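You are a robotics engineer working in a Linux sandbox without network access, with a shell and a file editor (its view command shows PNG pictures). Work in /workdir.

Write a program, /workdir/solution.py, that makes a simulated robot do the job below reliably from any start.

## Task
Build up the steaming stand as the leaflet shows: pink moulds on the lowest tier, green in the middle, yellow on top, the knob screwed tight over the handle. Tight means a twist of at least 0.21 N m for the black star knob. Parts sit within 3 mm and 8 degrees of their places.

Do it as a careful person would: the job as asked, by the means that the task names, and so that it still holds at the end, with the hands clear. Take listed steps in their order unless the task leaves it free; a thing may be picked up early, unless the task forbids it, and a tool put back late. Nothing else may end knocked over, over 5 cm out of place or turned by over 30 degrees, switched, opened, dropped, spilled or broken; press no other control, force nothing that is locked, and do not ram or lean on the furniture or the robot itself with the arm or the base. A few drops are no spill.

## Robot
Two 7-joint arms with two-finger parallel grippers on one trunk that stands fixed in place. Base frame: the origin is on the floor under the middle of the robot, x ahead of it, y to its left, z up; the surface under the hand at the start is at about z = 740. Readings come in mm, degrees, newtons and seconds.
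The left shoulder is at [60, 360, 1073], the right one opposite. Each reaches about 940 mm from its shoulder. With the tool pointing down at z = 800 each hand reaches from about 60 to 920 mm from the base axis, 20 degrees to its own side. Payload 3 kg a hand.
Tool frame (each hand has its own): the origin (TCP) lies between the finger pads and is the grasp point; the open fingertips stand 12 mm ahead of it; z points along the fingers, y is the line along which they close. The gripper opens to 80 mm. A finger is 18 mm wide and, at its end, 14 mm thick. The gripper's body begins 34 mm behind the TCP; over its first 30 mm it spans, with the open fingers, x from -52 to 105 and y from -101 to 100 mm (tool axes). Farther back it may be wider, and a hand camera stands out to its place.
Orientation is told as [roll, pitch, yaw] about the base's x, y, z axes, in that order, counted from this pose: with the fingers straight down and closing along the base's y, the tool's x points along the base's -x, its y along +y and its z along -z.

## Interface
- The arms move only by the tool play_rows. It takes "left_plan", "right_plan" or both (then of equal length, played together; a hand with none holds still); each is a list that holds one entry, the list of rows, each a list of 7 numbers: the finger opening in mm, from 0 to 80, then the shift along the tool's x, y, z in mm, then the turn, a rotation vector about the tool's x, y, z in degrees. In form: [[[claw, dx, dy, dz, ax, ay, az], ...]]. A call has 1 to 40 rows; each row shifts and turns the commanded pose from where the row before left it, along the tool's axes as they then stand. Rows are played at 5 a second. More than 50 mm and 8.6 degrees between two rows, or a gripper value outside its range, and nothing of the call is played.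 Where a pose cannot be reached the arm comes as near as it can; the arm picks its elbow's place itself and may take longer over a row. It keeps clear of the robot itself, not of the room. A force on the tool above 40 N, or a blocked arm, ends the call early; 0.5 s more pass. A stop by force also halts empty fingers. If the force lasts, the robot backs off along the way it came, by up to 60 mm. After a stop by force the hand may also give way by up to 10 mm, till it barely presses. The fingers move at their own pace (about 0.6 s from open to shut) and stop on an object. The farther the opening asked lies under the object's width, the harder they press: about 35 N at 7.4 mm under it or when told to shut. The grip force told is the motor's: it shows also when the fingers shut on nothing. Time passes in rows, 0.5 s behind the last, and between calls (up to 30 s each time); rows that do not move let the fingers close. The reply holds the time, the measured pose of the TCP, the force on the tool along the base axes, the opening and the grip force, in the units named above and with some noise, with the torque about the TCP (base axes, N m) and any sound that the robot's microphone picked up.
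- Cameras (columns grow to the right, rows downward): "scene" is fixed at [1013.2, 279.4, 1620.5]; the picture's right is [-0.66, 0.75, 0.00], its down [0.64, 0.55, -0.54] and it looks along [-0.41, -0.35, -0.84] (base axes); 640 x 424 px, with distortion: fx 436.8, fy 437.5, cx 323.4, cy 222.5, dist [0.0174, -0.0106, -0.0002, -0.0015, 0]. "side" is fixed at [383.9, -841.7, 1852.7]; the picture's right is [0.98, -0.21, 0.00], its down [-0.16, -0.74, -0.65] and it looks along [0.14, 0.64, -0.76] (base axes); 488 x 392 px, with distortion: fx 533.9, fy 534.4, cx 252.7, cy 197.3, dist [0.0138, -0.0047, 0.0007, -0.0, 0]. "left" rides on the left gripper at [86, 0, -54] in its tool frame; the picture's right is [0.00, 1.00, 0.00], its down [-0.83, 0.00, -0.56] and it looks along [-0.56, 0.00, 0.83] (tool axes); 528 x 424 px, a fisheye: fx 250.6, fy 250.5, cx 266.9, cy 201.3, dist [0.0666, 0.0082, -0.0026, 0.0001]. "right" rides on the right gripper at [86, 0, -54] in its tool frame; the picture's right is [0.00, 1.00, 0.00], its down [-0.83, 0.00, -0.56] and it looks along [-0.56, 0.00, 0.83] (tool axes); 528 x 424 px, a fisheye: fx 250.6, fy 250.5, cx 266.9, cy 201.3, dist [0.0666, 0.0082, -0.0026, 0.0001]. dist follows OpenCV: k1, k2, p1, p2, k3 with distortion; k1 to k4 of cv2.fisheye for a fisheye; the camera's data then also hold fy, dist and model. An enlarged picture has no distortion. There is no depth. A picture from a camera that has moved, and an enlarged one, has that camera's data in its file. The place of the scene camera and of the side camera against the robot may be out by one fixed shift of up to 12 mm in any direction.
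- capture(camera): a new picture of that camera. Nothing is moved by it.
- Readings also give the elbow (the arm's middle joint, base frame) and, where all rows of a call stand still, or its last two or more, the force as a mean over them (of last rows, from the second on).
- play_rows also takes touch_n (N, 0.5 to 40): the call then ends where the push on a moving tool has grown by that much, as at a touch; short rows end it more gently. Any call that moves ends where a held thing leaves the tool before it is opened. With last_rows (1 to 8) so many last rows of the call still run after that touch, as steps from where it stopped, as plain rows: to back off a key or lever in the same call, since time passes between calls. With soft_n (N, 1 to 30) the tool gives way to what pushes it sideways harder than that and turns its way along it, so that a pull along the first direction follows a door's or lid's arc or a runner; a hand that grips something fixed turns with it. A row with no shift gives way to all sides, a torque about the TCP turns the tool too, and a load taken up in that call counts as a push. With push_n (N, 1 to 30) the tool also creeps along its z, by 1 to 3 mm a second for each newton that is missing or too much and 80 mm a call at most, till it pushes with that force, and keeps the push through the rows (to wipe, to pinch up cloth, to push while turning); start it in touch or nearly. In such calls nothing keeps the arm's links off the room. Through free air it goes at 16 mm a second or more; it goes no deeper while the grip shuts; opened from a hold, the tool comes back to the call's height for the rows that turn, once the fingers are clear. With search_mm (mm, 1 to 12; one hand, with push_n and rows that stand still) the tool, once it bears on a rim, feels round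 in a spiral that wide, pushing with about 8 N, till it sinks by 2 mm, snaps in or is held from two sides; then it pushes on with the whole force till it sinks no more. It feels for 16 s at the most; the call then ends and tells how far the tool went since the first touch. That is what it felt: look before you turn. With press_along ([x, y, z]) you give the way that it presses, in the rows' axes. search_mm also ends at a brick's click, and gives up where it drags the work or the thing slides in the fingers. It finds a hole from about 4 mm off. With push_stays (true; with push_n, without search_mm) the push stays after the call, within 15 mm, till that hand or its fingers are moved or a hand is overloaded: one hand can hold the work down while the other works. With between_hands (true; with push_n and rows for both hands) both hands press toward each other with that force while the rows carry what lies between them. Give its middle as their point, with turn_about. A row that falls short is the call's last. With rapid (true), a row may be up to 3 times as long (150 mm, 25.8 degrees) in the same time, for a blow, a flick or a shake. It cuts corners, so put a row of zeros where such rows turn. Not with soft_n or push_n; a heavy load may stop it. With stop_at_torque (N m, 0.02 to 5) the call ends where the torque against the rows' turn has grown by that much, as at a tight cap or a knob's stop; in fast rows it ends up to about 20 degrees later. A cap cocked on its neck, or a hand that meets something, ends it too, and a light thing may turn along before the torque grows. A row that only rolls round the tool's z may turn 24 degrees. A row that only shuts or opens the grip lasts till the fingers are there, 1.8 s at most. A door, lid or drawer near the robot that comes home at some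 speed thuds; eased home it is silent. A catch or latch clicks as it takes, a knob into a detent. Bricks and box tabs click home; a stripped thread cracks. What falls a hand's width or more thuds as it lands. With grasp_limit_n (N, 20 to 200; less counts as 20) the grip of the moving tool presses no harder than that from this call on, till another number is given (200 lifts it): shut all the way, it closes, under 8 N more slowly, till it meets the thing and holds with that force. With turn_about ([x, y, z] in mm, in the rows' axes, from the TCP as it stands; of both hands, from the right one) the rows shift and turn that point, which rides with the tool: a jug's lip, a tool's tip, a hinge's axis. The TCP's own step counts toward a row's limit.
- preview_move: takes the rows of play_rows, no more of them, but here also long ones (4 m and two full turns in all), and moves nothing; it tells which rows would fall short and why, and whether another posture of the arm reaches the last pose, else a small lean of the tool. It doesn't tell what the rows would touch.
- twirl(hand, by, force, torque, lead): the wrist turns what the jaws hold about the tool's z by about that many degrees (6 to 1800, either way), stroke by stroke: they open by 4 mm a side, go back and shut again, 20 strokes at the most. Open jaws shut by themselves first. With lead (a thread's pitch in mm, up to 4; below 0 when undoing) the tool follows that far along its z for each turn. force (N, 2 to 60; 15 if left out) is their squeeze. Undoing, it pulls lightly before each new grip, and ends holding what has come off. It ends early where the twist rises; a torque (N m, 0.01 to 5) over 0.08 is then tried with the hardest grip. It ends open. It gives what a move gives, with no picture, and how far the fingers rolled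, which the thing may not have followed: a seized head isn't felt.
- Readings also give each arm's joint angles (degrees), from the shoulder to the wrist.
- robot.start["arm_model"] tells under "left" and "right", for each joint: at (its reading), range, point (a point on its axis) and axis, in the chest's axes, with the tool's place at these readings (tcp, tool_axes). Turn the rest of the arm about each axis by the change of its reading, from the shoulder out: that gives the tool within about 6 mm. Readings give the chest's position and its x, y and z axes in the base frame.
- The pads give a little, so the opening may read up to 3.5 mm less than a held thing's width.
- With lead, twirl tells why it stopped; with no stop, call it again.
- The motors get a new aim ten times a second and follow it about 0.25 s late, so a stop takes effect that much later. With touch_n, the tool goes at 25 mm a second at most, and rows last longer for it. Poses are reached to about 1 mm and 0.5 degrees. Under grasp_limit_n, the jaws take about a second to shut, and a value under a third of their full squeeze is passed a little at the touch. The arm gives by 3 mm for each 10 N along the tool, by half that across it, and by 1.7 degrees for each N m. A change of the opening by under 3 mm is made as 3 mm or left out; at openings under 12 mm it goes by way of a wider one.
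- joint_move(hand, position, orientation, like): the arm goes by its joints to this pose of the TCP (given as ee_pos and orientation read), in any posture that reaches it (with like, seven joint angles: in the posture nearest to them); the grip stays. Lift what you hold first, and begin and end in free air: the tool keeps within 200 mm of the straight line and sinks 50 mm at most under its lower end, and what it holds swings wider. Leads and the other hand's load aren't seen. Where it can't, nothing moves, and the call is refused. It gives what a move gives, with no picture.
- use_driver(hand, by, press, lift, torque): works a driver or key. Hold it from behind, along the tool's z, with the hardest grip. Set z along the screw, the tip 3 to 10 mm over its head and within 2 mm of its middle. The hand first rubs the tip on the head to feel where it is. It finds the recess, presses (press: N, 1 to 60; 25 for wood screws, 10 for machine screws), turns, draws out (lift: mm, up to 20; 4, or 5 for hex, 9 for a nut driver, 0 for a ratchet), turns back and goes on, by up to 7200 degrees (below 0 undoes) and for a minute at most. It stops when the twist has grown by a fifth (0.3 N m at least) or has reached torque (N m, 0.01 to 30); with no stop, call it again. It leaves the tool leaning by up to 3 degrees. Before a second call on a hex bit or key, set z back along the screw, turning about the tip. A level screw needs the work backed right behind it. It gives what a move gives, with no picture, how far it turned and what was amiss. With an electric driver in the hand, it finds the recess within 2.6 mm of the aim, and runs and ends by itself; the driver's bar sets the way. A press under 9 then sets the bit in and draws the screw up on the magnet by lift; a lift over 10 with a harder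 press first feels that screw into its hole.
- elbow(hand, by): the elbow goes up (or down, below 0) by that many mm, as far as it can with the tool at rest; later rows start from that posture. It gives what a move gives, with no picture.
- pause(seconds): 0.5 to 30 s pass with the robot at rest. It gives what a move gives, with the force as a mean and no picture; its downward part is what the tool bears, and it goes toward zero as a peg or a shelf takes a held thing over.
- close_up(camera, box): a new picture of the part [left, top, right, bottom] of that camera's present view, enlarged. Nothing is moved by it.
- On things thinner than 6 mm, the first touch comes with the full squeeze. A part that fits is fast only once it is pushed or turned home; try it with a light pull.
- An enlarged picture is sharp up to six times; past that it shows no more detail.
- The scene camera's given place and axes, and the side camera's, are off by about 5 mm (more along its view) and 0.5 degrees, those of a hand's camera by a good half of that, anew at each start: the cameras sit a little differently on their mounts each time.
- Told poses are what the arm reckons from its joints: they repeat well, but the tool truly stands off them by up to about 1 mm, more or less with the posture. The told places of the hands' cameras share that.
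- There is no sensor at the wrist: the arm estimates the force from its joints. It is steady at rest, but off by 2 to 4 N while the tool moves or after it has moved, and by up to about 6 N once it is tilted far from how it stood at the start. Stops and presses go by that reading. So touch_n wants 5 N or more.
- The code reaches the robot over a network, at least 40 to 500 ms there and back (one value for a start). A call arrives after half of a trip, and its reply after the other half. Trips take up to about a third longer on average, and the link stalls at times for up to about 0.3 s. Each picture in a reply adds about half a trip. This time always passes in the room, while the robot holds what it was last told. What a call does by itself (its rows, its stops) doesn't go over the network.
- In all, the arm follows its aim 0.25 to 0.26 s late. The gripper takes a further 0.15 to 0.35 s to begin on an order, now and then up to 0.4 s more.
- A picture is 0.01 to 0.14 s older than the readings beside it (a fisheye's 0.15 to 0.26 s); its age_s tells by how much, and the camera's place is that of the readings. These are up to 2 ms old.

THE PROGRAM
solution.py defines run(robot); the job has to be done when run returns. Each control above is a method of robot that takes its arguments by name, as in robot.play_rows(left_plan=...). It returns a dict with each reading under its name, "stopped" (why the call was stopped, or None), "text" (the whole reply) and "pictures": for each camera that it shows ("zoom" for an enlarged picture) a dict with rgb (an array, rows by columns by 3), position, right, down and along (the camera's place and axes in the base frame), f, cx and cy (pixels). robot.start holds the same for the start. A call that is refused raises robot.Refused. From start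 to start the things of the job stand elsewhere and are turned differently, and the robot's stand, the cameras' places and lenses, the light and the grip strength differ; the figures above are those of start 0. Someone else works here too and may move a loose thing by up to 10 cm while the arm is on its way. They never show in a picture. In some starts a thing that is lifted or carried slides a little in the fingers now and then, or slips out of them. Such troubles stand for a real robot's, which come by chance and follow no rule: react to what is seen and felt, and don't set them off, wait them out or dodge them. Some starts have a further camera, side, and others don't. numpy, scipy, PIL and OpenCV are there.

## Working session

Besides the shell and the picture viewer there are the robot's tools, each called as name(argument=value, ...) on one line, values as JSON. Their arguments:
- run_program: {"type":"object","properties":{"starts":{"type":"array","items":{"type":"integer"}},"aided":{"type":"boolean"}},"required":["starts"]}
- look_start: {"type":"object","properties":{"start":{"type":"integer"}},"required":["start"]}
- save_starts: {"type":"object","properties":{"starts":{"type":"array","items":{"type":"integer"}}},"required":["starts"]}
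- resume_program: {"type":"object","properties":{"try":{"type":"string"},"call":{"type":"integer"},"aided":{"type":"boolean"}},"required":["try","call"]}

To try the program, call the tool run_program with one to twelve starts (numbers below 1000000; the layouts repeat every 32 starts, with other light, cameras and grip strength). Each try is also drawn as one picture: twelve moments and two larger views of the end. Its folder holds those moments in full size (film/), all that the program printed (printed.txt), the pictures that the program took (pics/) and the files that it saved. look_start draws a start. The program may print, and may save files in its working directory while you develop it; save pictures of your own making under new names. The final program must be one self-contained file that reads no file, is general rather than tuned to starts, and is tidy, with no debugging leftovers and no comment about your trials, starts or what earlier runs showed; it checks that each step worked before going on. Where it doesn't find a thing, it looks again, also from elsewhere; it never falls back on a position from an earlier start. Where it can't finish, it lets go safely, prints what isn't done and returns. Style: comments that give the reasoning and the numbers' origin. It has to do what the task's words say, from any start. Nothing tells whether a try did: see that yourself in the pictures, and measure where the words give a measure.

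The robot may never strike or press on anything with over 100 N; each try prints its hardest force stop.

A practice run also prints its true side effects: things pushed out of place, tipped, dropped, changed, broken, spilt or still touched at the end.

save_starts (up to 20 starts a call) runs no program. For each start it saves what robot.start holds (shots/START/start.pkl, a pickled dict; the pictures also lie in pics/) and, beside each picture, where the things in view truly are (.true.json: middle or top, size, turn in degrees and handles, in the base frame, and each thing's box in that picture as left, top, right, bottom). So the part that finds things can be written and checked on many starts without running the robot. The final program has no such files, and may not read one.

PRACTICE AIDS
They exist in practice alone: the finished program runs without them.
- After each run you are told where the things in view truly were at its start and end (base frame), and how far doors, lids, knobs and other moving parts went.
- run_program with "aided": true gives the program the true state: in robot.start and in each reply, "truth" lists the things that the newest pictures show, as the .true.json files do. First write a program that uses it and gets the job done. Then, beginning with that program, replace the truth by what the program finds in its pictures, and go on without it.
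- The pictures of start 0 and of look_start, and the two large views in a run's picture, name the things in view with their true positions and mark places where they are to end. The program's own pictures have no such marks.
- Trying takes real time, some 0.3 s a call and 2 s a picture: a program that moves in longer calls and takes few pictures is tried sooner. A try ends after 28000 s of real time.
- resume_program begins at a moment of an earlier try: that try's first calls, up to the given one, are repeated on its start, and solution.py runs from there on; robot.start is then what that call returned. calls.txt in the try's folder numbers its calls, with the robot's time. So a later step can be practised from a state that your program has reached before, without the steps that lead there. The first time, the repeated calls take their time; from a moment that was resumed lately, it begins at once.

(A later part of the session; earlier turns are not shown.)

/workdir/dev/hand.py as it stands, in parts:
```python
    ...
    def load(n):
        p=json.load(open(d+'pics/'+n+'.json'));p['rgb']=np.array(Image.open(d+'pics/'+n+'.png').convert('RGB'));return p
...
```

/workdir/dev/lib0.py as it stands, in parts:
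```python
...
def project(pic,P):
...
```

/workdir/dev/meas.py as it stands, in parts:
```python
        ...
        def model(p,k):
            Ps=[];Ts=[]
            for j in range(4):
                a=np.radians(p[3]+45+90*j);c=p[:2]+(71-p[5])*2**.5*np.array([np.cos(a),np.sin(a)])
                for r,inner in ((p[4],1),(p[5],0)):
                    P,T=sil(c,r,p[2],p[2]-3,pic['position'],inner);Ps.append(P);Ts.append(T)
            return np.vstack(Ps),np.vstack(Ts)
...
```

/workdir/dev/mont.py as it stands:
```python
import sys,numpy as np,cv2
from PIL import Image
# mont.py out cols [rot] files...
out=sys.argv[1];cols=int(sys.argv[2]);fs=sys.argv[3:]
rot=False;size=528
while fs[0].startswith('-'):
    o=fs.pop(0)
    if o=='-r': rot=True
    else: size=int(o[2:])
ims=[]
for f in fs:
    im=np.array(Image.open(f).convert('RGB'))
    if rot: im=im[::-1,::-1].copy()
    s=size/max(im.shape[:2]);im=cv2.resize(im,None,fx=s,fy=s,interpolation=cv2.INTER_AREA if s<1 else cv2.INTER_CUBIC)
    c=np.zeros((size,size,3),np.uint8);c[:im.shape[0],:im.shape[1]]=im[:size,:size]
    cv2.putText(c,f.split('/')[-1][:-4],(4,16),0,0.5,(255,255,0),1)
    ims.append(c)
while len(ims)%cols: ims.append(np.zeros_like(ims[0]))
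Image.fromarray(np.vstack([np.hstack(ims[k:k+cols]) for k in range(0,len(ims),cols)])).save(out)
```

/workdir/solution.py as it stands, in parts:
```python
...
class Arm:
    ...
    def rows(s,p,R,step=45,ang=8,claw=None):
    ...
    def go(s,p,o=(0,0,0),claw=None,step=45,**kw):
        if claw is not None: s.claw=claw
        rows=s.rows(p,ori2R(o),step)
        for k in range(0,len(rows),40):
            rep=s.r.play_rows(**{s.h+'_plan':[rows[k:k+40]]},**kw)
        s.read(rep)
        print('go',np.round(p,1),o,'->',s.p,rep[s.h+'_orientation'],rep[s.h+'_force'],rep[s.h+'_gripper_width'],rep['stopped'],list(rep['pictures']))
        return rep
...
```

View /workdir/view/a.png

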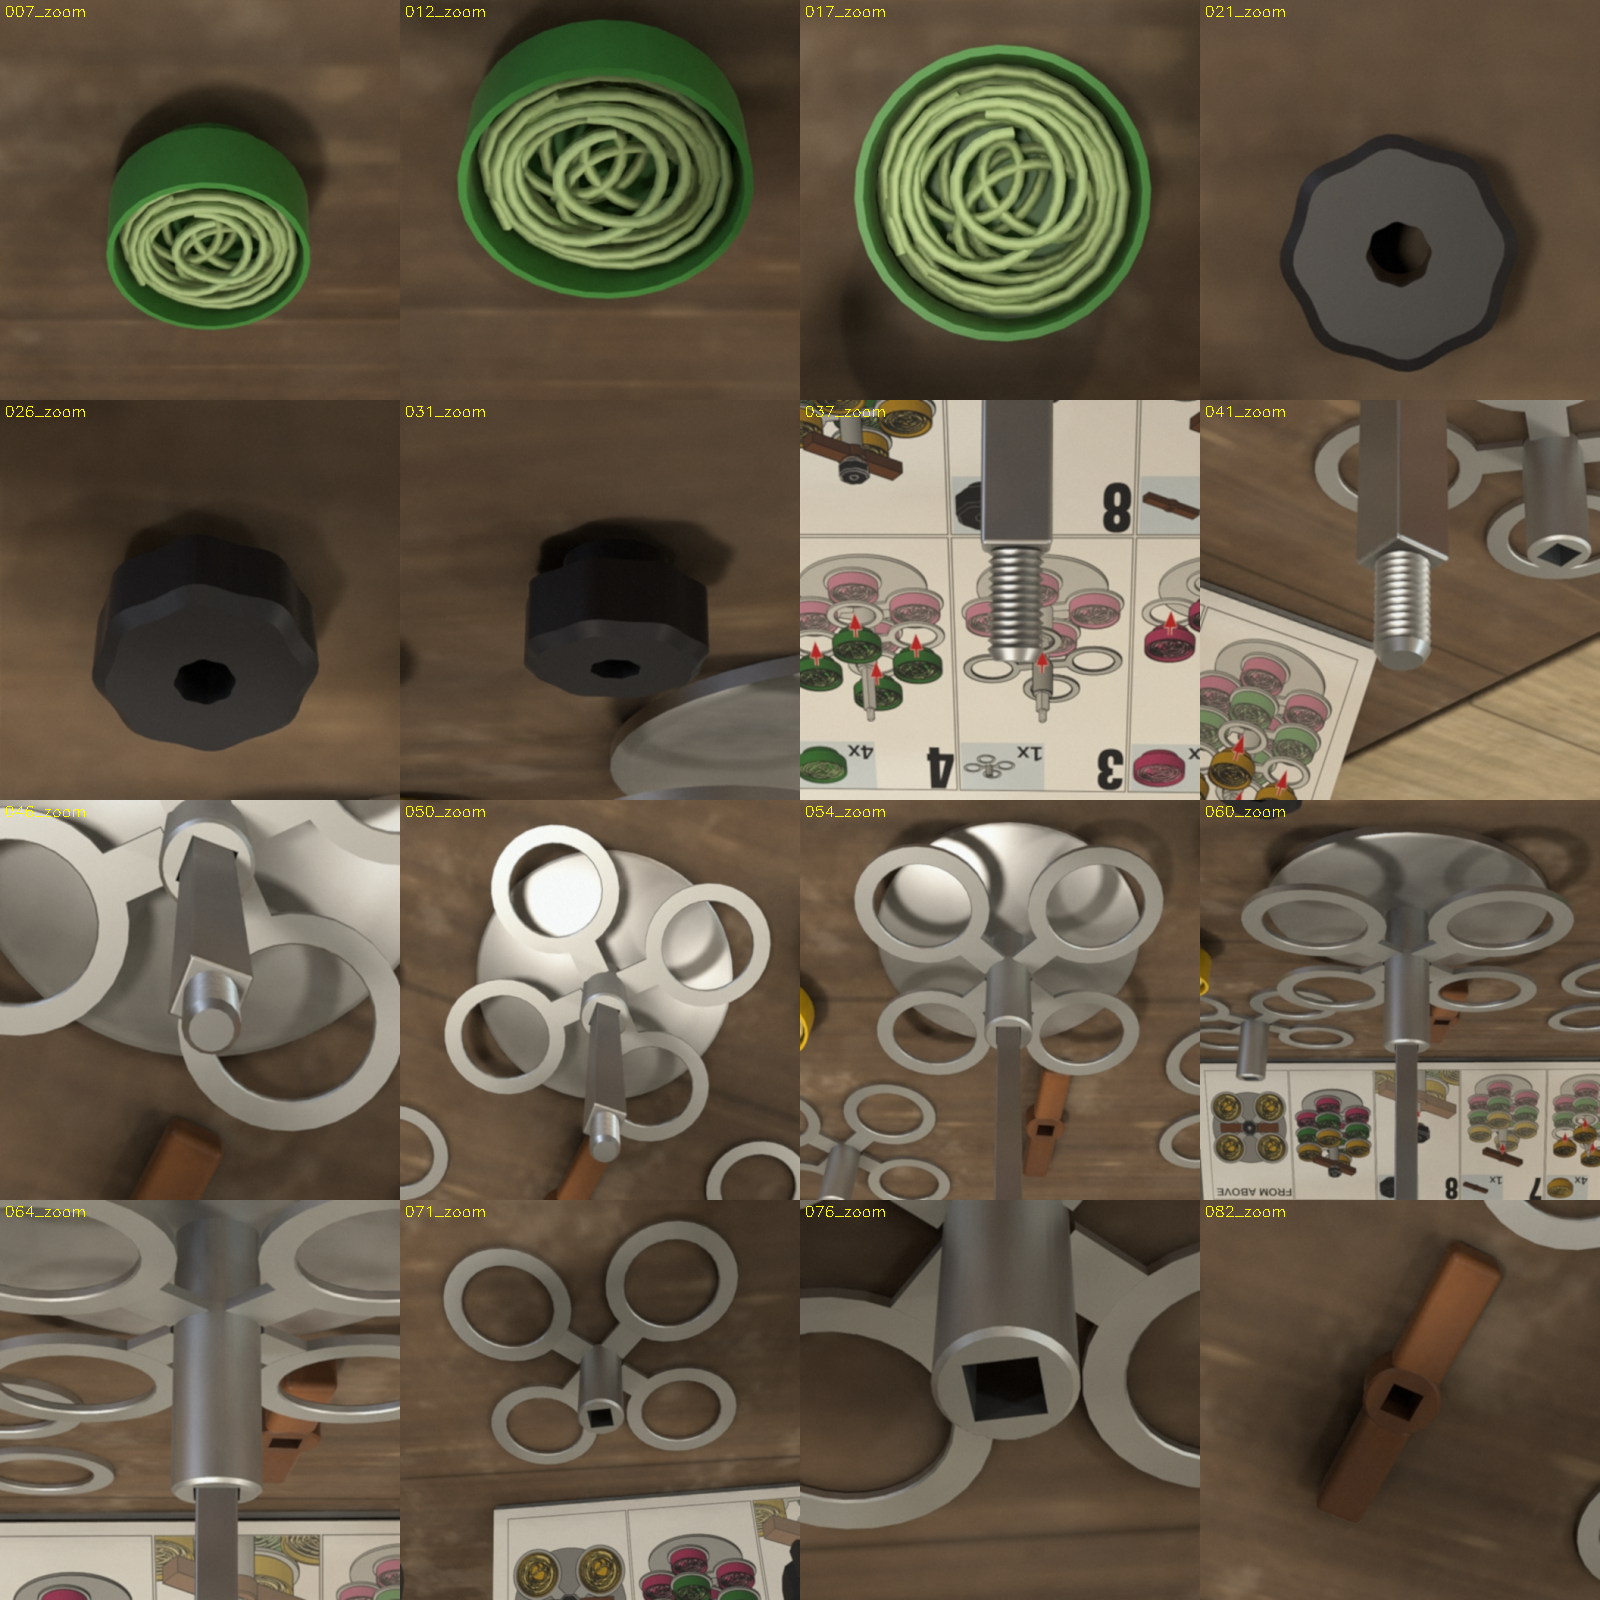

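```bash
cd /workdir; python3 - <<'E'
import pickle,numpy as np
np.set_printoptions(suppress=True,precision=2,linewidth=150)
s=pickle.load(open('shots/0/start.pkl','rb'))
print(s.keys())
for h in ('left','right'):
    m=s['arm_model'][h]
    for k in m: print(h,k,np.array(m[k]).tolist())
    p=s['pictures'][h];print({k:v for k,v in p.items() if k!='rgb'})
E
python3 dev/mont.py view/a.png 4 -s480 shots/{1,4,9,13,16,20,23,27}/pics/*scene.png; ls shots/1/pics
```

```text
dict_keys(['stopped', 'text', 'clock', 'left_ee_pos', 'left_orientation', 'left_force', 'left_moment', 'left_gripper_width', 'left_grip_force', 'left_joint angles', 'left_elbow', 'right_ee_pos', 'right_orientation', 'right_force', 'right_moment', 'right_gripper_width', 'right_grip_force', 'right_joint angles', 'right_elbow', 'chest position', 'chest axes', 'pictures', 'arm_model'])
left at [12.75, -9.57, 5.83, 138.81, 1.3, 50.81, 17.61]
left range [[-164.0, 164.0], [-99.0, 99.0], [-164.0, 164.0], [6.0, 174.0], [-164.0, 164.0], [-33.0, 179.0], [-209.0, 119.0]]
left point [[60.0, 360.0, 0.0], [60.0, 360.0, 0.0], [8.7, 371.6, 311.6], [85.8, 345.6, 325.2], [418.2, 237.5, 146.0], [418.2, 237.5, 146.0], [501.8, 210.8, 38.9]]
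left axis [[0.0, 0.0, -1.0], [0.2207, 0.9753, 0.0], [0.1622, -0.0367, -0.9861], [0.3174, 0.9482, 0.0169], [-0.7374, 0.2355, 0.6331], [0.3037, 0.9528, -0.0007], [0.0017, 0.0002, 1.0]]
left slides [False, False, False, False, False, False, False]
left tcp [501.7, 210.7, -61.1]
left tool_axes [[-1.0, 0.0011, 0.0017], [0.0011, 1.0, -0.0002], [-0.0017, -0.0002, -1.0]]
{'position': array([ 415.5,  211.4, 1067. ]), 'right': array([-0.,  1., -0.]), 'down': array([0.83, 0.  , 0.56]), 'along': array([ 0.56, -0.  , -0.83]), 'f': 250.6, 'cx': 266.9, 'cy': 201.3, 'fy': 250.5, 'dist': array([ 0.07,  0.01, -0.  ,  0.  ]), 'model': 'fisheye', 'age_s': 0.225}
right at [13.54, -8.73, 5.96, 138.27, 1.18, 50.43, 18.7]
right range [[-164.0, 164.0], [-99.0, 99.0], [-164.0, 164.0], [6.0, 174.0], [-164.0, 164.0], [-33.0, 179.0], [-209.0, 119.0]]
right point [[60.0, -360.0, 0.0], [60.0, -360.0, 0.0], [13.4, -371.2, 312.3], [90.2, -343.9, 324.8], [419.8, -230.7, 143.7], [419.8, -230.7, 143.7], [503.2, -202.5, 36.6]]
right axis [[0.0, 0.0, 1.0], [-0.2342, 0.9722, 0.0], [-0.1475, -0.0355, 0.9884], [-0.3326, 0.9429, -0.0157], [0.7301, 0.2469, -0.6372], [-0.3203, 0.9473, 0.0001], [-0.0003, 0.0, -1.0]]
right slides [False, False, False, False, False, False, False]
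right tcp [503.1, -202.5, -63.4]
right tool_axes [[-1.0, 0.0004, 0.0003], [0.0004, 1.0, 0.0], [-0.0003, 0.0, -1.0]]
{'position': array([ 416.6, -202.8, 1063.7]), 'right': array([-0.,  1., -0.]), 'down': array([0.83, 0.  , 0.56]), 'along': array([ 0.56,  0.  , -0.83]), 'f': 250.6, 'cx': 266.9, 'cy': 201.3, 'fy': 250.5, 'dist': array([ 0.07,  0.01, -0.  ,  0.  ]), 'model': 'fisheye', 'age_s': 0.224}
000_left.json
000_left.png
000_left.true.json
000_right.json
000_right.png
000_right.true.json
000_scene.json
000_scene.png
000_scene.true.json
000_side.json
000_side.png
000_side.true.json
```

View /workdir/view/a.png

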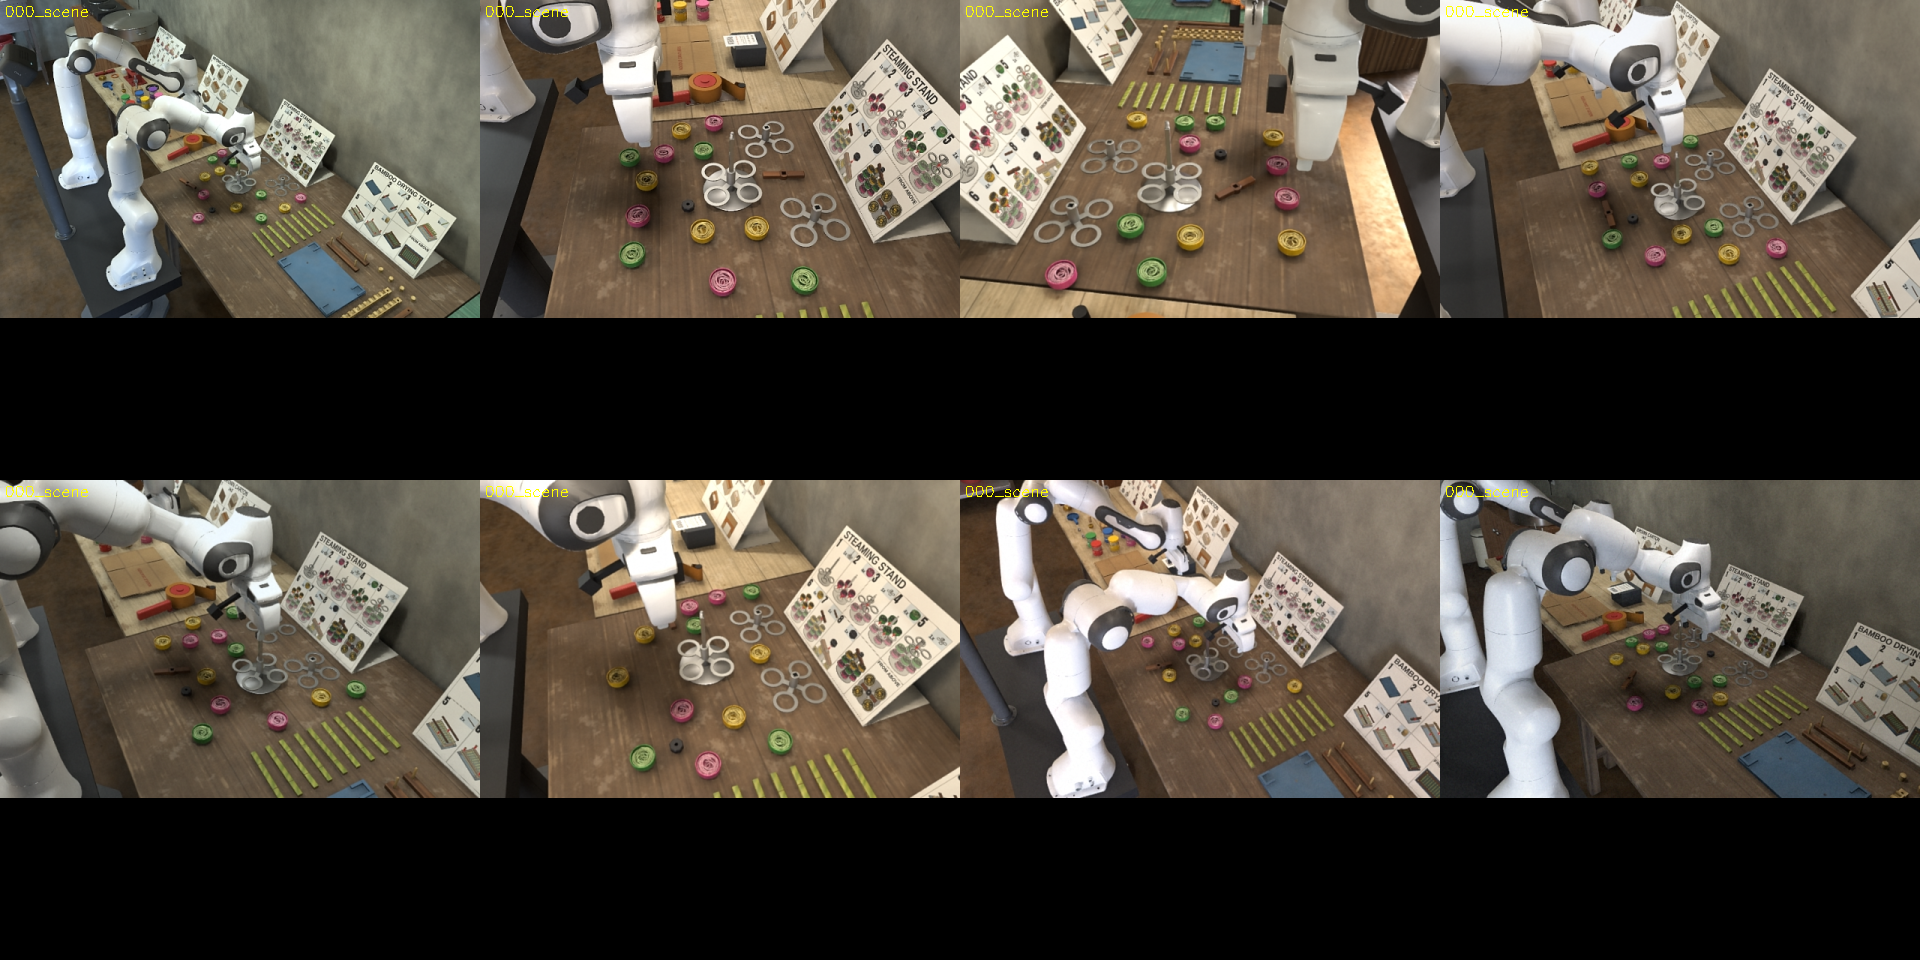

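```bash
mkdir -p /workdir/dev/src /workdir/dev/tails; cd /workdir; cat > dev/src/10_parts.py <<'E'
"""Builds up the steaming stand in the leaflet's order.

Four pink moulds, a tier, four green moulds, a tier, four yellow moulds, the handle, the knob.
Every part is found in the hand cameras' pictures, looked at again just before it is gripped,
measured in the fingers just before it is set down, and checked once it is let go.
Units are mm, degrees and newtons; places are in the robot's base frame.
"""
from dataclasses import dataclass, field, replace

import cv2
import numpy as np
from scipy.optimize import least_squares
from scipy.spatial.transform import Rotation

# ---------------------------------------------------------------------------------------------
# The parts. Sizes are measured from enlarged pictures; heights count from a part's underside.
# ---------------------------------------------------------------------------------------------
TABLE = 740.0
COLOURS = ("pink", "green", "yellow")  # lowest tier first

MOULD_R, MOULD_H, MOULD_RIM, MOULD_FOOT = 27.0, 26.0, 2.0, 9.0  # the foot hangs through the ring
RING_IN, RING_OUT, RING_H = 22.9, 31.0, 3.0
RINGS = 40.0 * np.array([[1, 1], [-1, 1], [-1, -1], [1, -1]])  # on the square post's diagonals
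HUB_R, HUB_H, HOLE = 11.0, 46.0, 11.2
FOOT_R, FOOT_H, LOWEST_TIER = 70.0, 12.0, 28.0  # the lowest tier is fixed to the stand
POST, POST_TOP, STUD_R, STUD_TOP, PITCH = 10.0, 179.0, 4.0, 195.0, 1.25
HANDLE_L, HANDLE_W, HANDLE_H, HANDLE_R = 110.0, 18.0, 14.0, 13.0
KNOB_R, KNOB_H, KNOB_LOBES, KNOB_BORE = 16.0, 22.0, 8, 4.3


def turn(x=0.0, y=0.0, z=0.0):
    """The rotation matrix of a rotation vector in degrees."""
    return Rotation.from_rotvec([x, y, z], degrees=True).as_matrix()


def wrap(angle, period=360.0):
    return (angle + period / 2) % period - period / 2


def circle(radius, z, count, centre=(0.0, 0.0)):
    angle = np.arange(count) * 2 * np.pi / count
    return np.stack([centre[0] + radius * np.cos(angle), centre[1] + radius * np.sin(angle),
                     np.full(count, float(z))], -1)


@dataclass(eq=False)
class Thing:
    """A part: its kind, the middle of its underside and its axes (columns)."""
    kind: str
    at: np.ndarray
    axes: np.ndarray = field(default_factory=lambda: np.eye(3))
    colour: str = ""

    @property
    def name(self):
        return f"{self.colour} {self.kind}".strip()

    @property
    def yaw(self):
        return np.degrees(np.arctan2(self.axes[1, 0], self.axes[0, 0]))

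    @property
    def lean(self):
        return np.degrees(np.arccos(np.clip(self.axes[2, 2], -1, 1)))

    def points(self, local):
        return self.at + np.asarray(local, float) @ self.axes.T

    def moved(self, at=None, axes=None):
        return replace(self, at=self.at if at is None else np.array(at, float),
                       axes=self.axes if axes is None else axes)

    def cylinders(self):
        """The part as upright cylinders, rows of x, y, radius, bottom, top."""
        local = np.array(SOLIDS[self.kind])
        low = self.points(np.c_[local[:, :2], local[:, 3]])
        high = self.points(np.c_[local[:, :2], local[:, 4]])
        rise = local[:, 2] * np.sin(np.radians(self.lean))
        return np.c_[(low + high)[:, :2] / 2, local[:, 2],
                     np.minimum(low, high)[:, 2] - rise, np.maximum(low, high)[:, 2] + rise]


def tier_solids(z):
    return [(0, 0, HUB_R, z, z + HUB_H)] + [(x, y, RING_OUT, z, z + RING_H) for x, y in RINGS]


SOLIDS = {
    "mould": [(0, 0, MOULD_R, 0, MOULD_H)],
    "tier": tier_solids(0),
    "stand": tier_solids(LOWEST_TIER) + [(0, 0, FOOT_R, 0, FOOT_H), (0, 0, STUD_R, 0, STUD_TOP),
                                         (0, 0, POST / 2 ** 0.5, 0, POST_TOP)],
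    "handle": [(x, 0, HANDLE_R, 0, HANDLE_H) for x in (-46, -30, -15, 0, 15, 30, 46)],
    "knob": [(0, 0, KNOB_R, 0, KNOB_H)],
}
E
cat > dev/src/20_motion.py <<'E'


# ---------------------------------------------------------------------------------------------
# The hand and the arm. A pose is [x, y, z, yaw, tilt]: yaw is the bearing of the tool's x (the
# camera's side), counted on through full turns; tilt leans the fingertips toward that bearing,
# so that the camera rises. The fingers always close along a level line.
# ---------------------------------------------------------------------------------------------
def tool_axes(pose):
    yaw, tilt = np.radians(pose[..., 3]), np.radians(pose[..., 4])
    c, s, ct, st = np.cos(yaw), np.sin(yaw), np.cos(tilt), np.sin(tilt)
    return np.stack([np.stack([c * ct, s * ct, st], -1), np.stack([s, -c, 0 * c], -1),
                     np.stack([c * st, s * st, -ct], -1)], -1)


def raised(pose, height):
    return pose + np.array([0, 0, height, 0, 0])


def hand_boxes(opening):
    """The hand as boxes in tool axes, each [lowest corner, highest corner]."""
    half = opening / 2
    boxes = [[(-20, -101, -50), (20, 101, -34)],    # face of the palm
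             [(-26, -101, -112), (26, 101, -50)],   # rest of the palm
             [(-52, -20, -84), (-26, 20, -46)],     # box on its back
             [(76, -15, -88), (110, 15, -48)],      # camera
             [(26, -10, -98), (80, 10, -70)],       # its bracket
             [(-28, -92, -160), (28, 92, -112)]]    # the last link's grip
    # A finger is 14 mm thick at the pad and flares to 25 mm at the palm.
    for width, thick, back, front in ((9, 14, -6, 12), (10, 20, -18, -6), (12, 26, -34, -18)):
        boxes.append([(-width, half, back), (width, half + thick, front)])
        boxes.append([(-width, -half - thick, back), (width, -half, front)])
    return np.array(boxes, float)


def hand_skin(opening):
    """Points on the hand's boxes, so close together that the post cannot pass between them."""
    skin = []
    for low, high in hand_boxes(opening):
        spacing = np.where(high - low > 100, 13.0, 17.0)
        ticks = [np.linspace(a, b, int(np.ceil((b - a) / s)) + 1) for a, b, s in zip(low, high, spacing)]
        grid = np.stack(np.meshgrid(*ticks), -1).reshape(-1, 3)
        skin.append(grid[((grid == low) | (grid == high)).any(1)])
    return np.vstack(skin)


class Linkage:
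    """The arm's kinematics, for many postures at once."""

    def __init__(self, model, chest):
        self.home = np.array(model["at"])
        self.range = np.array(model["range"])
        self.pivots = np.array(model["point"]) + chest
        self.spins = np.array(model["axis"]) / np.linalg.norm(model["axis"], axis=1, keepdims=True)
        self.tcp = np.array(model["tcp"]) + chest
        self.axes = Rotation.from_matrix(np.array(model["tool_axes"]).T).as_matrix()

    def forward(self, joints):
        rotation, shift = np.tile(np.eye(3), (len(joints), 1, 1)), np.zeros((len(joints), 3))
        pivots, spins = [], []
        for pivot, spin, angle in zip(self.pivots, self.spins, np.radians(joints - self.home).T):
            pivots.append(rotation @ pivot + shift)
            spins.append(rotation @ spin)
            cross = np.cross(np.eye(3), spin)
            rotation = rotation @ (np.eye(3) + np.sin(angle)[:, None, None] * cross
                                   + (1 - np.cos(angle))[:, None, None] * (cross @ cross))
            shift = pivots[-1] - rotation @ pivot
        return rotation @ self.tcp + shift, rotation @ self.axes, np.stack(pivots, 1), np.stack(spins, 1)

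    def step(self, joints, poses):
        """One step toward the poses with the least joint motion, which is how the arm itself moves."""
        tcp, axes, pivots, spins = self.forward(joints)
        jacobian = np.concatenate([np.cross(spins, tcp[:, None] - pivots) / 1000, spins], 2)
        twist = np.cross(axes, tool_axes(poses), axis=1).sum(2) / 2
        error = np.c_[(poses[:, :3] - tcp) / 1000, twist]
        weights = np.linalg.solve(jacobian.transpose(0, 2, 1) @ jacobian + 1e-4 * np.eye(6), error[..., None])
        return joints + np.degrees(jacobian @ weights)[..., 0].clip(-40, 40)

    def follow(self, joints, paths):
        """The postures along each path of poses, and each path's least distance to a joint's limit."""
        joints = np.tile(joints, (len(paths), 1))
        postures, slack = [], np.full(len(paths), np.inf)
        for poses in paths.transpose(1, 0, 2):
            joints = self.step(self.step(joints, poses), poses)
            postures.append(joints)
            room = np.minimum(joints - self.range[:, 0], self.range[:, 1] - joints).min(1)
            # The elbow is straight at 27 degrees, where the arm stalls; at a wrist bend of 0 the
            # forearm would have to spin.
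            slack = np.minimum.reduce([slack, room, joints[:, 3] - 35, joints[:, 5] + 3])
        missed = np.linalg.norm(self.forward(joints)[0] - paths[:, -1, :3], axis=1) > 3
        return np.stack(postures, 1), np.where(missed, -np.inf, slack)

    def balls(self, joints):
        """The wrist and the forearm as balls: middles and radii, with 10 mm to spare."""
        tcp, axes, pivots, spins = self.forward(joints)
        elbow, wrist, across = pivots[:, 3], pivots[:, 5], spins[:, 5]
        balls = [(tcp - back * axes[:, :, 2], radius) for back, radius in ((140, 46), (175, 54), (215, 58))]
        balls += [(wrist + share * (elbow - wrist) + side * across, 60)
                  for share in (0, 0.15, 0.3) for side in (-70, 0, 70)]
        balls += [(wrist + share * (elbow - wrist), 80) for share in (0.5, 0.7, 0.9)]
        return np.stack([middle for middle, _ in balls], 1), np.array([radius for _, radius in balls], float)


def clearance(points, radii, cylinders):
    """For each set of balls, the least gap to the cylinders, taken as solid down to the table."""
    points, gap = points.astype(np.float32), np.full(len(points), np.inf)
    for x, y, radius, _, top in cylinders.astype(np.float32):
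        out = np.sqrt((points[..., 0] - x) ** 2 + (points[..., 1] - y) ** 2) - radius
        up = points[..., 2] - top
        distance = np.sqrt(out.clip(0) ** 2 + up.clip(0) ** 2) + np.maximum(out, up).clip(None, 0)
        gap = np.minimum(gap, (distance - radii).min(1))
    return gap


class Slipped(Exception):
    """The held part has left the fingers."""


class Blocked(Exception):
    """A step did not go as planned; the parts have to be looked at anew."""


class Hand:
    """One arm: where it is, how it moves, and what its camera sees."""
    MARGIN = 3.0   # least gap between the hand and a part
    SLACK = 6.0    # least distance to a joint's limit, twice the error of the predicted posture

    def __init__(self, robot, side):
        self.robot, self.side = robot, side
        self.sign = 1.0 if side == "left" else -1.0
        self.arm = Linkage(robot.start["arm_model"][side], np.array(robot.start["chest position"]))
        self.claw = 80.0
        self.held = None          # the held part, in tool axes
        self.mount = np.zeros(6)  # how the camera truly sits, against its told place
        self.read(robot.start)
        self.home = self.pose.copy()
        self.lens = robot.start["pictures"][side]
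        self.eye = self.axes.T @ (self.lens["position"] - self.pose[:3])
        self.eye_axes = self.axes.T @ np.stack([self.lens[k] for k in ("right", "down", "along")], 1)
        self.rest = np.array([380.0, 500.0 * self.sign, 1050.0, 180.0, 0.0])

    def read(self, reply):
        self.joints = np.array(reply[f"{self.side}_joint angles"])
        self.width = reply[f"{self.side}_gripper_width"]
        self.force = np.array(reply[f"{self.side}_force"])
        turned = Rotation.from_euler("xyz", reply[f"{self.side}_orientation"], degrees=True)
        self.axes = turned.as_matrix() @ np.diag([-1.0, 1.0, -1.0])
        # The last joint tells in which full turn the yaw lies.
        about = 180 + self.arm.spins[6, 2] * (self.joints[6] - self.arm.home[6])
        yaw = np.degrees(np.arctan2(self.axes[0, 1], -self.axes[1, 1]))
        tilt = np.degrees(np.arctan2(self.axes[2, 0], -self.axes[2, 2]))
        self.pose = np.r_[reply[f"{self.side}_ee_pos"], about + wrap(yaw - about), tilt]

    def play(self, rows, **options):
        """Plays the rows; returns why they were stopped, or None."""
        for first in range(0, len(rows), 40):
            plan = [[self.claw, *map(float, row)] for row in rows[first:first + 40]]
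            reply = self.robot.play_rows(**{f"{self.side}_plan": [plan]}, **options)
            self.read(reply)
            if self.held and "left the tool" in (reply["stopped"] or ""):
                raise Slipped(f"the {self.held.name} slipped out of the fingers")
            if reply["stopped"]:
                return reply["stopped"]
        return None

    def move(self, *goals, step=45.0, **options):
        """Goes straight from pose to pose, with a still row at each, so that no corner is cut."""
        poses = [self.pose]
        for goal in goals:
            change = goal - poses[-1]
            count = max(np.linalg.norm(change[:3]) / step, np.hypot(*change[3:]) / 8, 0.1)
            poses += [*np.linspace(poses[-1], goal, int(np.ceil(count)) + 1)[1:], goal]
        poses = np.array(poses)
        axes = tool_axes(poses)
        axes[0] = self.axes
        back = axes[:-1].transpose(0, 2, 1)
        shifts = (back @ np.diff(poses[:, :3], axis=0)[..., None])[..., 0]
        turns = Rotation.from_matrix(back @ axes[1:]).as_rotvec(degrees=True)
        return self.play(np.c_[shifts, turns], **options)

    def grip(self, opening):
        self.claw = float(opening)
        self.play(np.zeros((1, 6)))
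        self.play(np.zeros((1, 6)))

    def carried(self, pose=None):
        """The held part in the base frame, now or with the hand at that pose."""
        at, axes = (self.pose[:3], self.axes) if pose is None else (pose[:3], tool_axes(pose))
        return self.held.moved(at + axes @ self.held.at, axes @ self.held.axes)

    def hold(self, thing):
        self.held = thing.moved(self.axes.T @ (thing.at - self.pose[:3]), self.axes.T @ thing.axes)

    def gaps(self, poses, postures, skin, obstacles):
        """The least gap of hand and arm to the obstacles, for each pose."""
        points = poses[:, None, :3] + skin @ tool_axes(poses).transpose(0, 2, 1)
        balls, radii = self.arm.balls(postures)
        low, high = points.min((0, 1)), points.max((0, 1))
        beside = np.maximum(low[:2] - obstacles[:, :2], obstacles[:, :2] - high[:2]).clip(0)
        near = (np.hypot(*beside.T) < obstacles[:, 2] + 20) & (obstacles[:, 4] > low[2] - 20)
        return np.minimum.reduce([clearance(points, 0.0, obstacles[near]), clearance(balls, radii, obstacles),
                                  (balls[..., 2] - radii).min(1) - TABLE,
                                  points[:, skin[:, 2] < -20, 2].min(1) - TABLE])

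    def yaws(self, step=15.0):
        """The yaws that the last joint's range allows, give or take the arm's own bearing."""
        return 180 - self.sign * np.arange(-120, 271, step)

    def rate(self, poses, opening, obstacles):
        """A mark for each pose, higher with more room around the hand and in the joints; -inf if unfit."""
        paths = np.linspace(self.home, poses, 13, axis=1)[:, 1:]
        postures, slack = self.arm.follow(self.arm.home, paths)
        marks, fit = np.full(len(poses), -np.inf), slack > self.SLACK + 2
        if fit.any():
            gap = self.gaps(poses[fit], postures[fit, -1], hand_skin(opening), obstacles)
            marks[fit] = np.where(gap > self.MARGIN, gap.clip(None, 12) + 0.4 * slack[fit].clip(None, 25), -np.inf)
        return marks

    def route(self, goal, obstacles, below=0.0):
        """The lowest free way to the goal, as up, across and down; None if there is none.

        A low way keeps short the fall of a part that slips. The arm must also be able to go on
        to `below` under the goal.
        """
        skin = hand_skin(max(self.width, self.claw))
        if self.held:
            outline = [circle(r, z, 12, (x, y)) for x, y, r, z, _ in SOLIDS[self.held.kind]]
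            skin = np.vstack([skin, self.held.points(np.vstack(outline))])
        lowest = min(self.pose[2], goal[2])
        heights = np.unique(np.r_[lowest, max(self.pose[2], goal[2]), np.arange(810, 1081, 30)].clip(lowest))
        middle = (self.pose + goal) / 2
        # A turn at the edge of the reach may need the arm to draw in on the way.
        for inward in (0.0, 0.2, 0.4):
            ways = np.tile([self.pose, middle, goal], (len(heights), 1, 1))
            ways[:, 1, :2] += inward * (self.arm.pivots[0, :2] - middle[:2])
            ways[..., 2] = np.maximum(heights[:, None], np.c_[self.pose[2], middle[2], goal[2]])
            change = np.abs(np.diff(ways[0], axis=0))
            count = int(max(np.linalg.norm(change[:, :2], axis=1).max() / 20, change[:, 3:].max() / 10)) + 2
            across = np.concatenate([np.linspace(ways[:, k], ways[:, k + 1], count, axis=1) for k in (0, 1)], 1)
            ends = np.tile([goal, raised(goal, -below)], (len(ways), 1, 1))
            paths = np.concatenate([np.linspace(self.pose, ways[:, 0], 4, axis=1), across,
                                    np.linspace(ways[:, 2], goal, 4, axis=1), ends], 1)
            postures, slack = self.arm.follow(self.joints, paths)
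            now = self.arm.follow(self.joints, self.pose[None, None])[1][0]
            for k in np.flatnonzero(slack > min(self.SLACK, now - 2)):
                gaps = self.gaps(across[k], postures[k, 4:-6], skin, obstacles)
                # On the way 15 mm are kept; near its ends no more than the ends themselves leave.
                edge = np.minimum(np.arange(len(gaps)), np.arange(len(gaps))[::-1])
                if (gaps > np.where(edge < 2, 8.0, 15.0)).all():
                    return list(ways[k] if inward else self.straight(ways[k])) + [goal]
        return None

    @staticmethod
    def straight(way):
        return way[[0, 2]] if abs(way[1, 2] - way[[0, 2], 2].mean()) < 1 else way

    def travel(self, way):
        stopped = self.move(*[pose for pose, last in zip(way, [self.pose] + way) if np.abs(pose - last).max() > 0.05])
        if stopped:
            raise Blocked(f"the {self.side} arm was stopped on its way: {stopped}")
E
cat > dev/build.sh <<'E'
#!/bin/bash
# build.sh [tail]
cd /workdir
cat dev/src/*.py > dev/core.py
if [ -n "$1" ]; then cat dev/core.py dev/tails/$1.py > solution.py; else cp dev/core.py solution.py; fi
python3 -c "import ast;ast.parse(open('solution.py').read())" && wc -l solution.py
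E
chmod +x dev/build.sh; dev/build.sh
cat > dev/t_plan.py <<'E'
import sys,pickle,json,time
sys.path.insert(0,'dev')
from core import *
np.set_printoptions(suppress=True,precision=1,linewidth=170)
class FR: pass
def world(s):
    T=json.load(open(f'shots/{s}/truth.json'));out=[]
    for t in T:
        n=t['name'];at=np.r_[t['centre'][:2],TABLE]
        if 'mould' in n: out.append(Thing('mould',at,colour=n.split()[0]))
        elif 'tier' in n: out.append(Thing('tier',at,turn(z=t['yaw'])))
        elif 'base' in n: out.append(Thing('stand',at,turn(z=t['yaw'])))
        elif 'handle' in n: out.append(Thing('handle',at,turn(z=t['yaw']+90)))
    return out
if __name__=='__main__':
  for s in range(32):
    r=FR();r.start=pickle.load(open(f'shots/{s}/start.pkl','rb'))
    H=[Hand(r,h) for h in ('left','right')]
    W=world(s);st=[t for t in W if t.kind=='stand'][0]
    t0=time.time()
    def opts(h,at,others,tilts=(-15,0,20,35,50)):
        obs=np.vstack([t.cylinders() for t in others]);res=[]
        P=np.array([[*at[:2],at[2]+11.5+9*np.cos(np.radians(t))+9*abs(np.sin(np.radians(t)))+3,y,t] for t in tilts for y in h.yaws()])
        m=h.rate(P,64,obs).reshape(len(tilts),-1)
        return ''.join('.' if not np.isfinite(x).any() else str(min(9,np.isfinite(x).sum())) for x in m)
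    line=[]
    for k in range(4):
        seat=st.points([*RINGS[k],LOWEST_TIER+3-9])
        line.append('/'.join(opts(h,seat,W) for h in H))
    print(s,st.at[:2],'rings',line)
    for m in W:
        if m.kind=='mould':
            o=[opts(h,m.at,[t for t in W if t is not m]) for h in H]
            if o[0][1]=='.' and o[1][1]=='.': print('    ',m.colour,m.at[:2],o)
    if s==0: print(time.time()-t0,len(hand_skin(64)))
E
python3 dev/t_plan.py
```

```text
353 solution.py
0 [656. -30.] rings ['...../...34', '...33/...1.', '...65/...67', '...56/...55']
1.0264637470245361 890
1 [ 666. -139.] rings ['...../...45', '...22/...21', '...66/...58', '...34/...45']
     pink [ 855. -400.] ['.....', '9.995']
2 [657.  35.] rings ['...58/...56', '...1./...34', '...24/.....', '...46/...35']
     pink [873. 226.] ['6.675', '.....']
     yellow [819. -28.] ['.....', '2.461']
3 [679. -15.] rings ['...../...24', '...23/.....', '...36/...36', '...47/...46']
     green [811. -21.] ['.....', '...1.']
4 [706. -80.] rings ['...../...33', '...32/...1.', '...65/...57', '...34/...54']
5 [699.  31.] rings ['...../...22', '...24/.....', '...46/...36', '...36/...46']
     yellow [ 931. -250.] ['.....', '....1']
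6 [ 634. -121.] rings ['...../...56', '...23/...31', '...56/...58', '...35/...55']
     pink [ 405. -400.] ['4.586', '9.999']
     green [ 828. -110.] ['.....', '..233']
7 [653.  63.] rings ['...21/...34', '...34/.....', '...45/...35', '...58/...56']
     green [878.  62.] ['.....', '.....']
8 [723. -23.] rings ['...../...22', '...33/.....', '...56/...46', '...24/...46']
     yellow [ 868. -280.] ['.....', '9.896']
9 [712. -16.] rings ['...../...22', '...23/.....', '...46/...47', '...25/...36']
     pink [868. 252.] ['8.796', '.....']
     yellow [ 857. -282.] ['.....', '9.996']
10 [673. -66.] rings ['...../...35', '...23/.....', '...56/...57', '...36/...45']
     pink [822. -89.] ['.....', '..13.']
     green [898. 201.] ['...53', '.....']
11 [680.  78.] rings ['...../...22', '...34/.....', '...45/...35', '...57/...56']
12 [673. -35.] rings ['...../...25', '...23/.....', '...46/...46', '...36/...46']
13 [680. -30.] rings ['...../...24', '...23/.....', '...46/...36', '...36/...46']
     pink [ 852. -306.] ['.....', '9.995']
14 [633.  27.] rings ['...2./...34', '...44/.....', '...65/...66', '...67/...65']
     green [ 900. -258.] ['.....', '..454']
15 [650. -29.] rings ['...../...34', '...34/...1.', '...65/...67', '...56/...65']
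     pink [ 881. -289.] ['.....', '6.785']
     green [856. 237.] ['9.996', '.....']
16 [ 689. -219.] rings ['...../...34', '...../...21', '...46/...48', '...22/...34']
     green [ 907. -404.] ['.....', '..352']
17 [665. -23.] rings ['...../...23', '...24/...1.', '...46/...48', '...35/...46']
     green [855. 243.] ['9.996', '.....']
18 [650. -53.] rings ['...../...45', '...23/...1.', '...56/...57', '...46/...46']
     pink [858. 226.] ['9.996', '.....']
     green [787. -37.] ['..22.', '..121']
     yellow [ 871. -298.] ['.....', '9.896']
19 [649. -79.] rings ['...24/...35', '...../...24', '...24/...21', '...46/...48']
     yellow [ 860. -335.] ['.....', '9.994']
20 [656. -19.] rings ['...../...25', '...23/.....', '...46/...46', '...47/...46']
     green [880. 208.] ['4.573', '.....']
     yellow [804. -46.] ['...1.', '1.241']
21 [664. -17.] rings ['...24/...1.', '...46/...47', '...36/...36', '...../...23']
     green [865. 216.] ['8.685', '.....']
22 [653. -21.] rings ['...../...24', '...35/...1.', '...56/...58', '...46/...56']
     yellow [881. 233.] ['5.574', '.....']
23 [ 611. -147.] rings ['...../...66', '...43/...62', '...65/...67', '...34/...64']
     green [802.  52.] ['9.997', '...21']
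     yellow [ 860. -403.] ['.....', '9.995']
24 [646. -28.] rings ['...../...45', '...24/.....', '...56/...57', '...57/...56']
25 [701.  21.] rings ['...../...24', '...23/.....', '...36/...25', '...47/...46']
     yellow [877. 305.] ['8.785', '.....']
26 [667. -16.] rings ['...56/...56', '...57/...46', '...../...34', '...23/.....']
27 [734. -42.] rings ['...../...22', '...23/.....', '...46/...47', '...24/...36']
28 [733.  15.] rings ['...../...22', '...23/.....', '...46/...26', '...25/...36']
     yellow [ 881. -238.] ['.....', '5.574']
29 [652. -45.] rings ['...../...45', '...23/.....', '...56/...57', '...56/...46']
30 [647.  42.] rings ['...1./...24', '...45/.....', '...56/...56', '...57/...56']
     green [ 877. -243.] ['.....', '6.772']
31 [719.   6.] rings ['...../...23', '...22/.....', '...36/...25', '...36/...46']
```

```bash
cd /workdir; cat > dev/t_arm.py <<'E'
import sys,pickle
sys.path.insert(0,'dev')
from core import *
import lib0
from PIL import Image
class FR: pass
ims=[]
for s in range(32):
    st=pickle.load(open(f'shots/{s}/start.pkl','rb'));r=FR();r.start=st
    for cam in ('scene','side'):
        if cam not in st['pictures']: continue
        pic=st['pictures'][cam]
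        for side in ('left','right'):
            h=Hand(r,side);tcp,ax,pv,sp=h.arm.forward(h.joints[None]);w=pv[0,5];e=pv[0,3];a=sp[0,5]
            v=w-pic['position'];d=np.linalg.norm(v);v/=d
            q=lib0.project(pic,w)[0];H,W=pic['rgb'].shape[:2]
            if abs(v@a)<0.4 and 40<q[0]<W-40 and 40<q[1]<H-40:
                U=a-v*(a@v);U/=np.linalg.norm(U);V=np.cross(v,U)
                u=np.arange(-200,200,1.);uu,vv=np.meshgrid(u,u)
                P=w+uu[...,None]*U+vv[...,None]*V
                m=lib0.project(pic,P.reshape(-1,3)).reshape(400,400,2).astype(np.float32)
                im=cv2.remap(pic['rgb'],m[...,0],m[...,1],cv2.INTER_CUBIC)
                for k in range(-150,151,50): cv2.line(im,(200+k,0),(200+k,400),(255,0,0) if k==0 else (0,200,200),1)
                cv2.line(im,(0,200),(400,200),(255,0,0),1)
                cv2.putText(im,f'{s} {cam} {side} {v@a:.2f}',(4,14),0,0.5,(255,255,0),1)
                ims.append(im)
print(len(ims))
ims=ims[:12]
while len(ims)%4: ims.append(ims[0]*0)
Image.fromarray(np.vstack([np.hstack(ims[k:k+4]) for k in range(0,len(ims),4)])).save('view/a.png')
E
python3 dev/t_arm.py
```

```text
3
```

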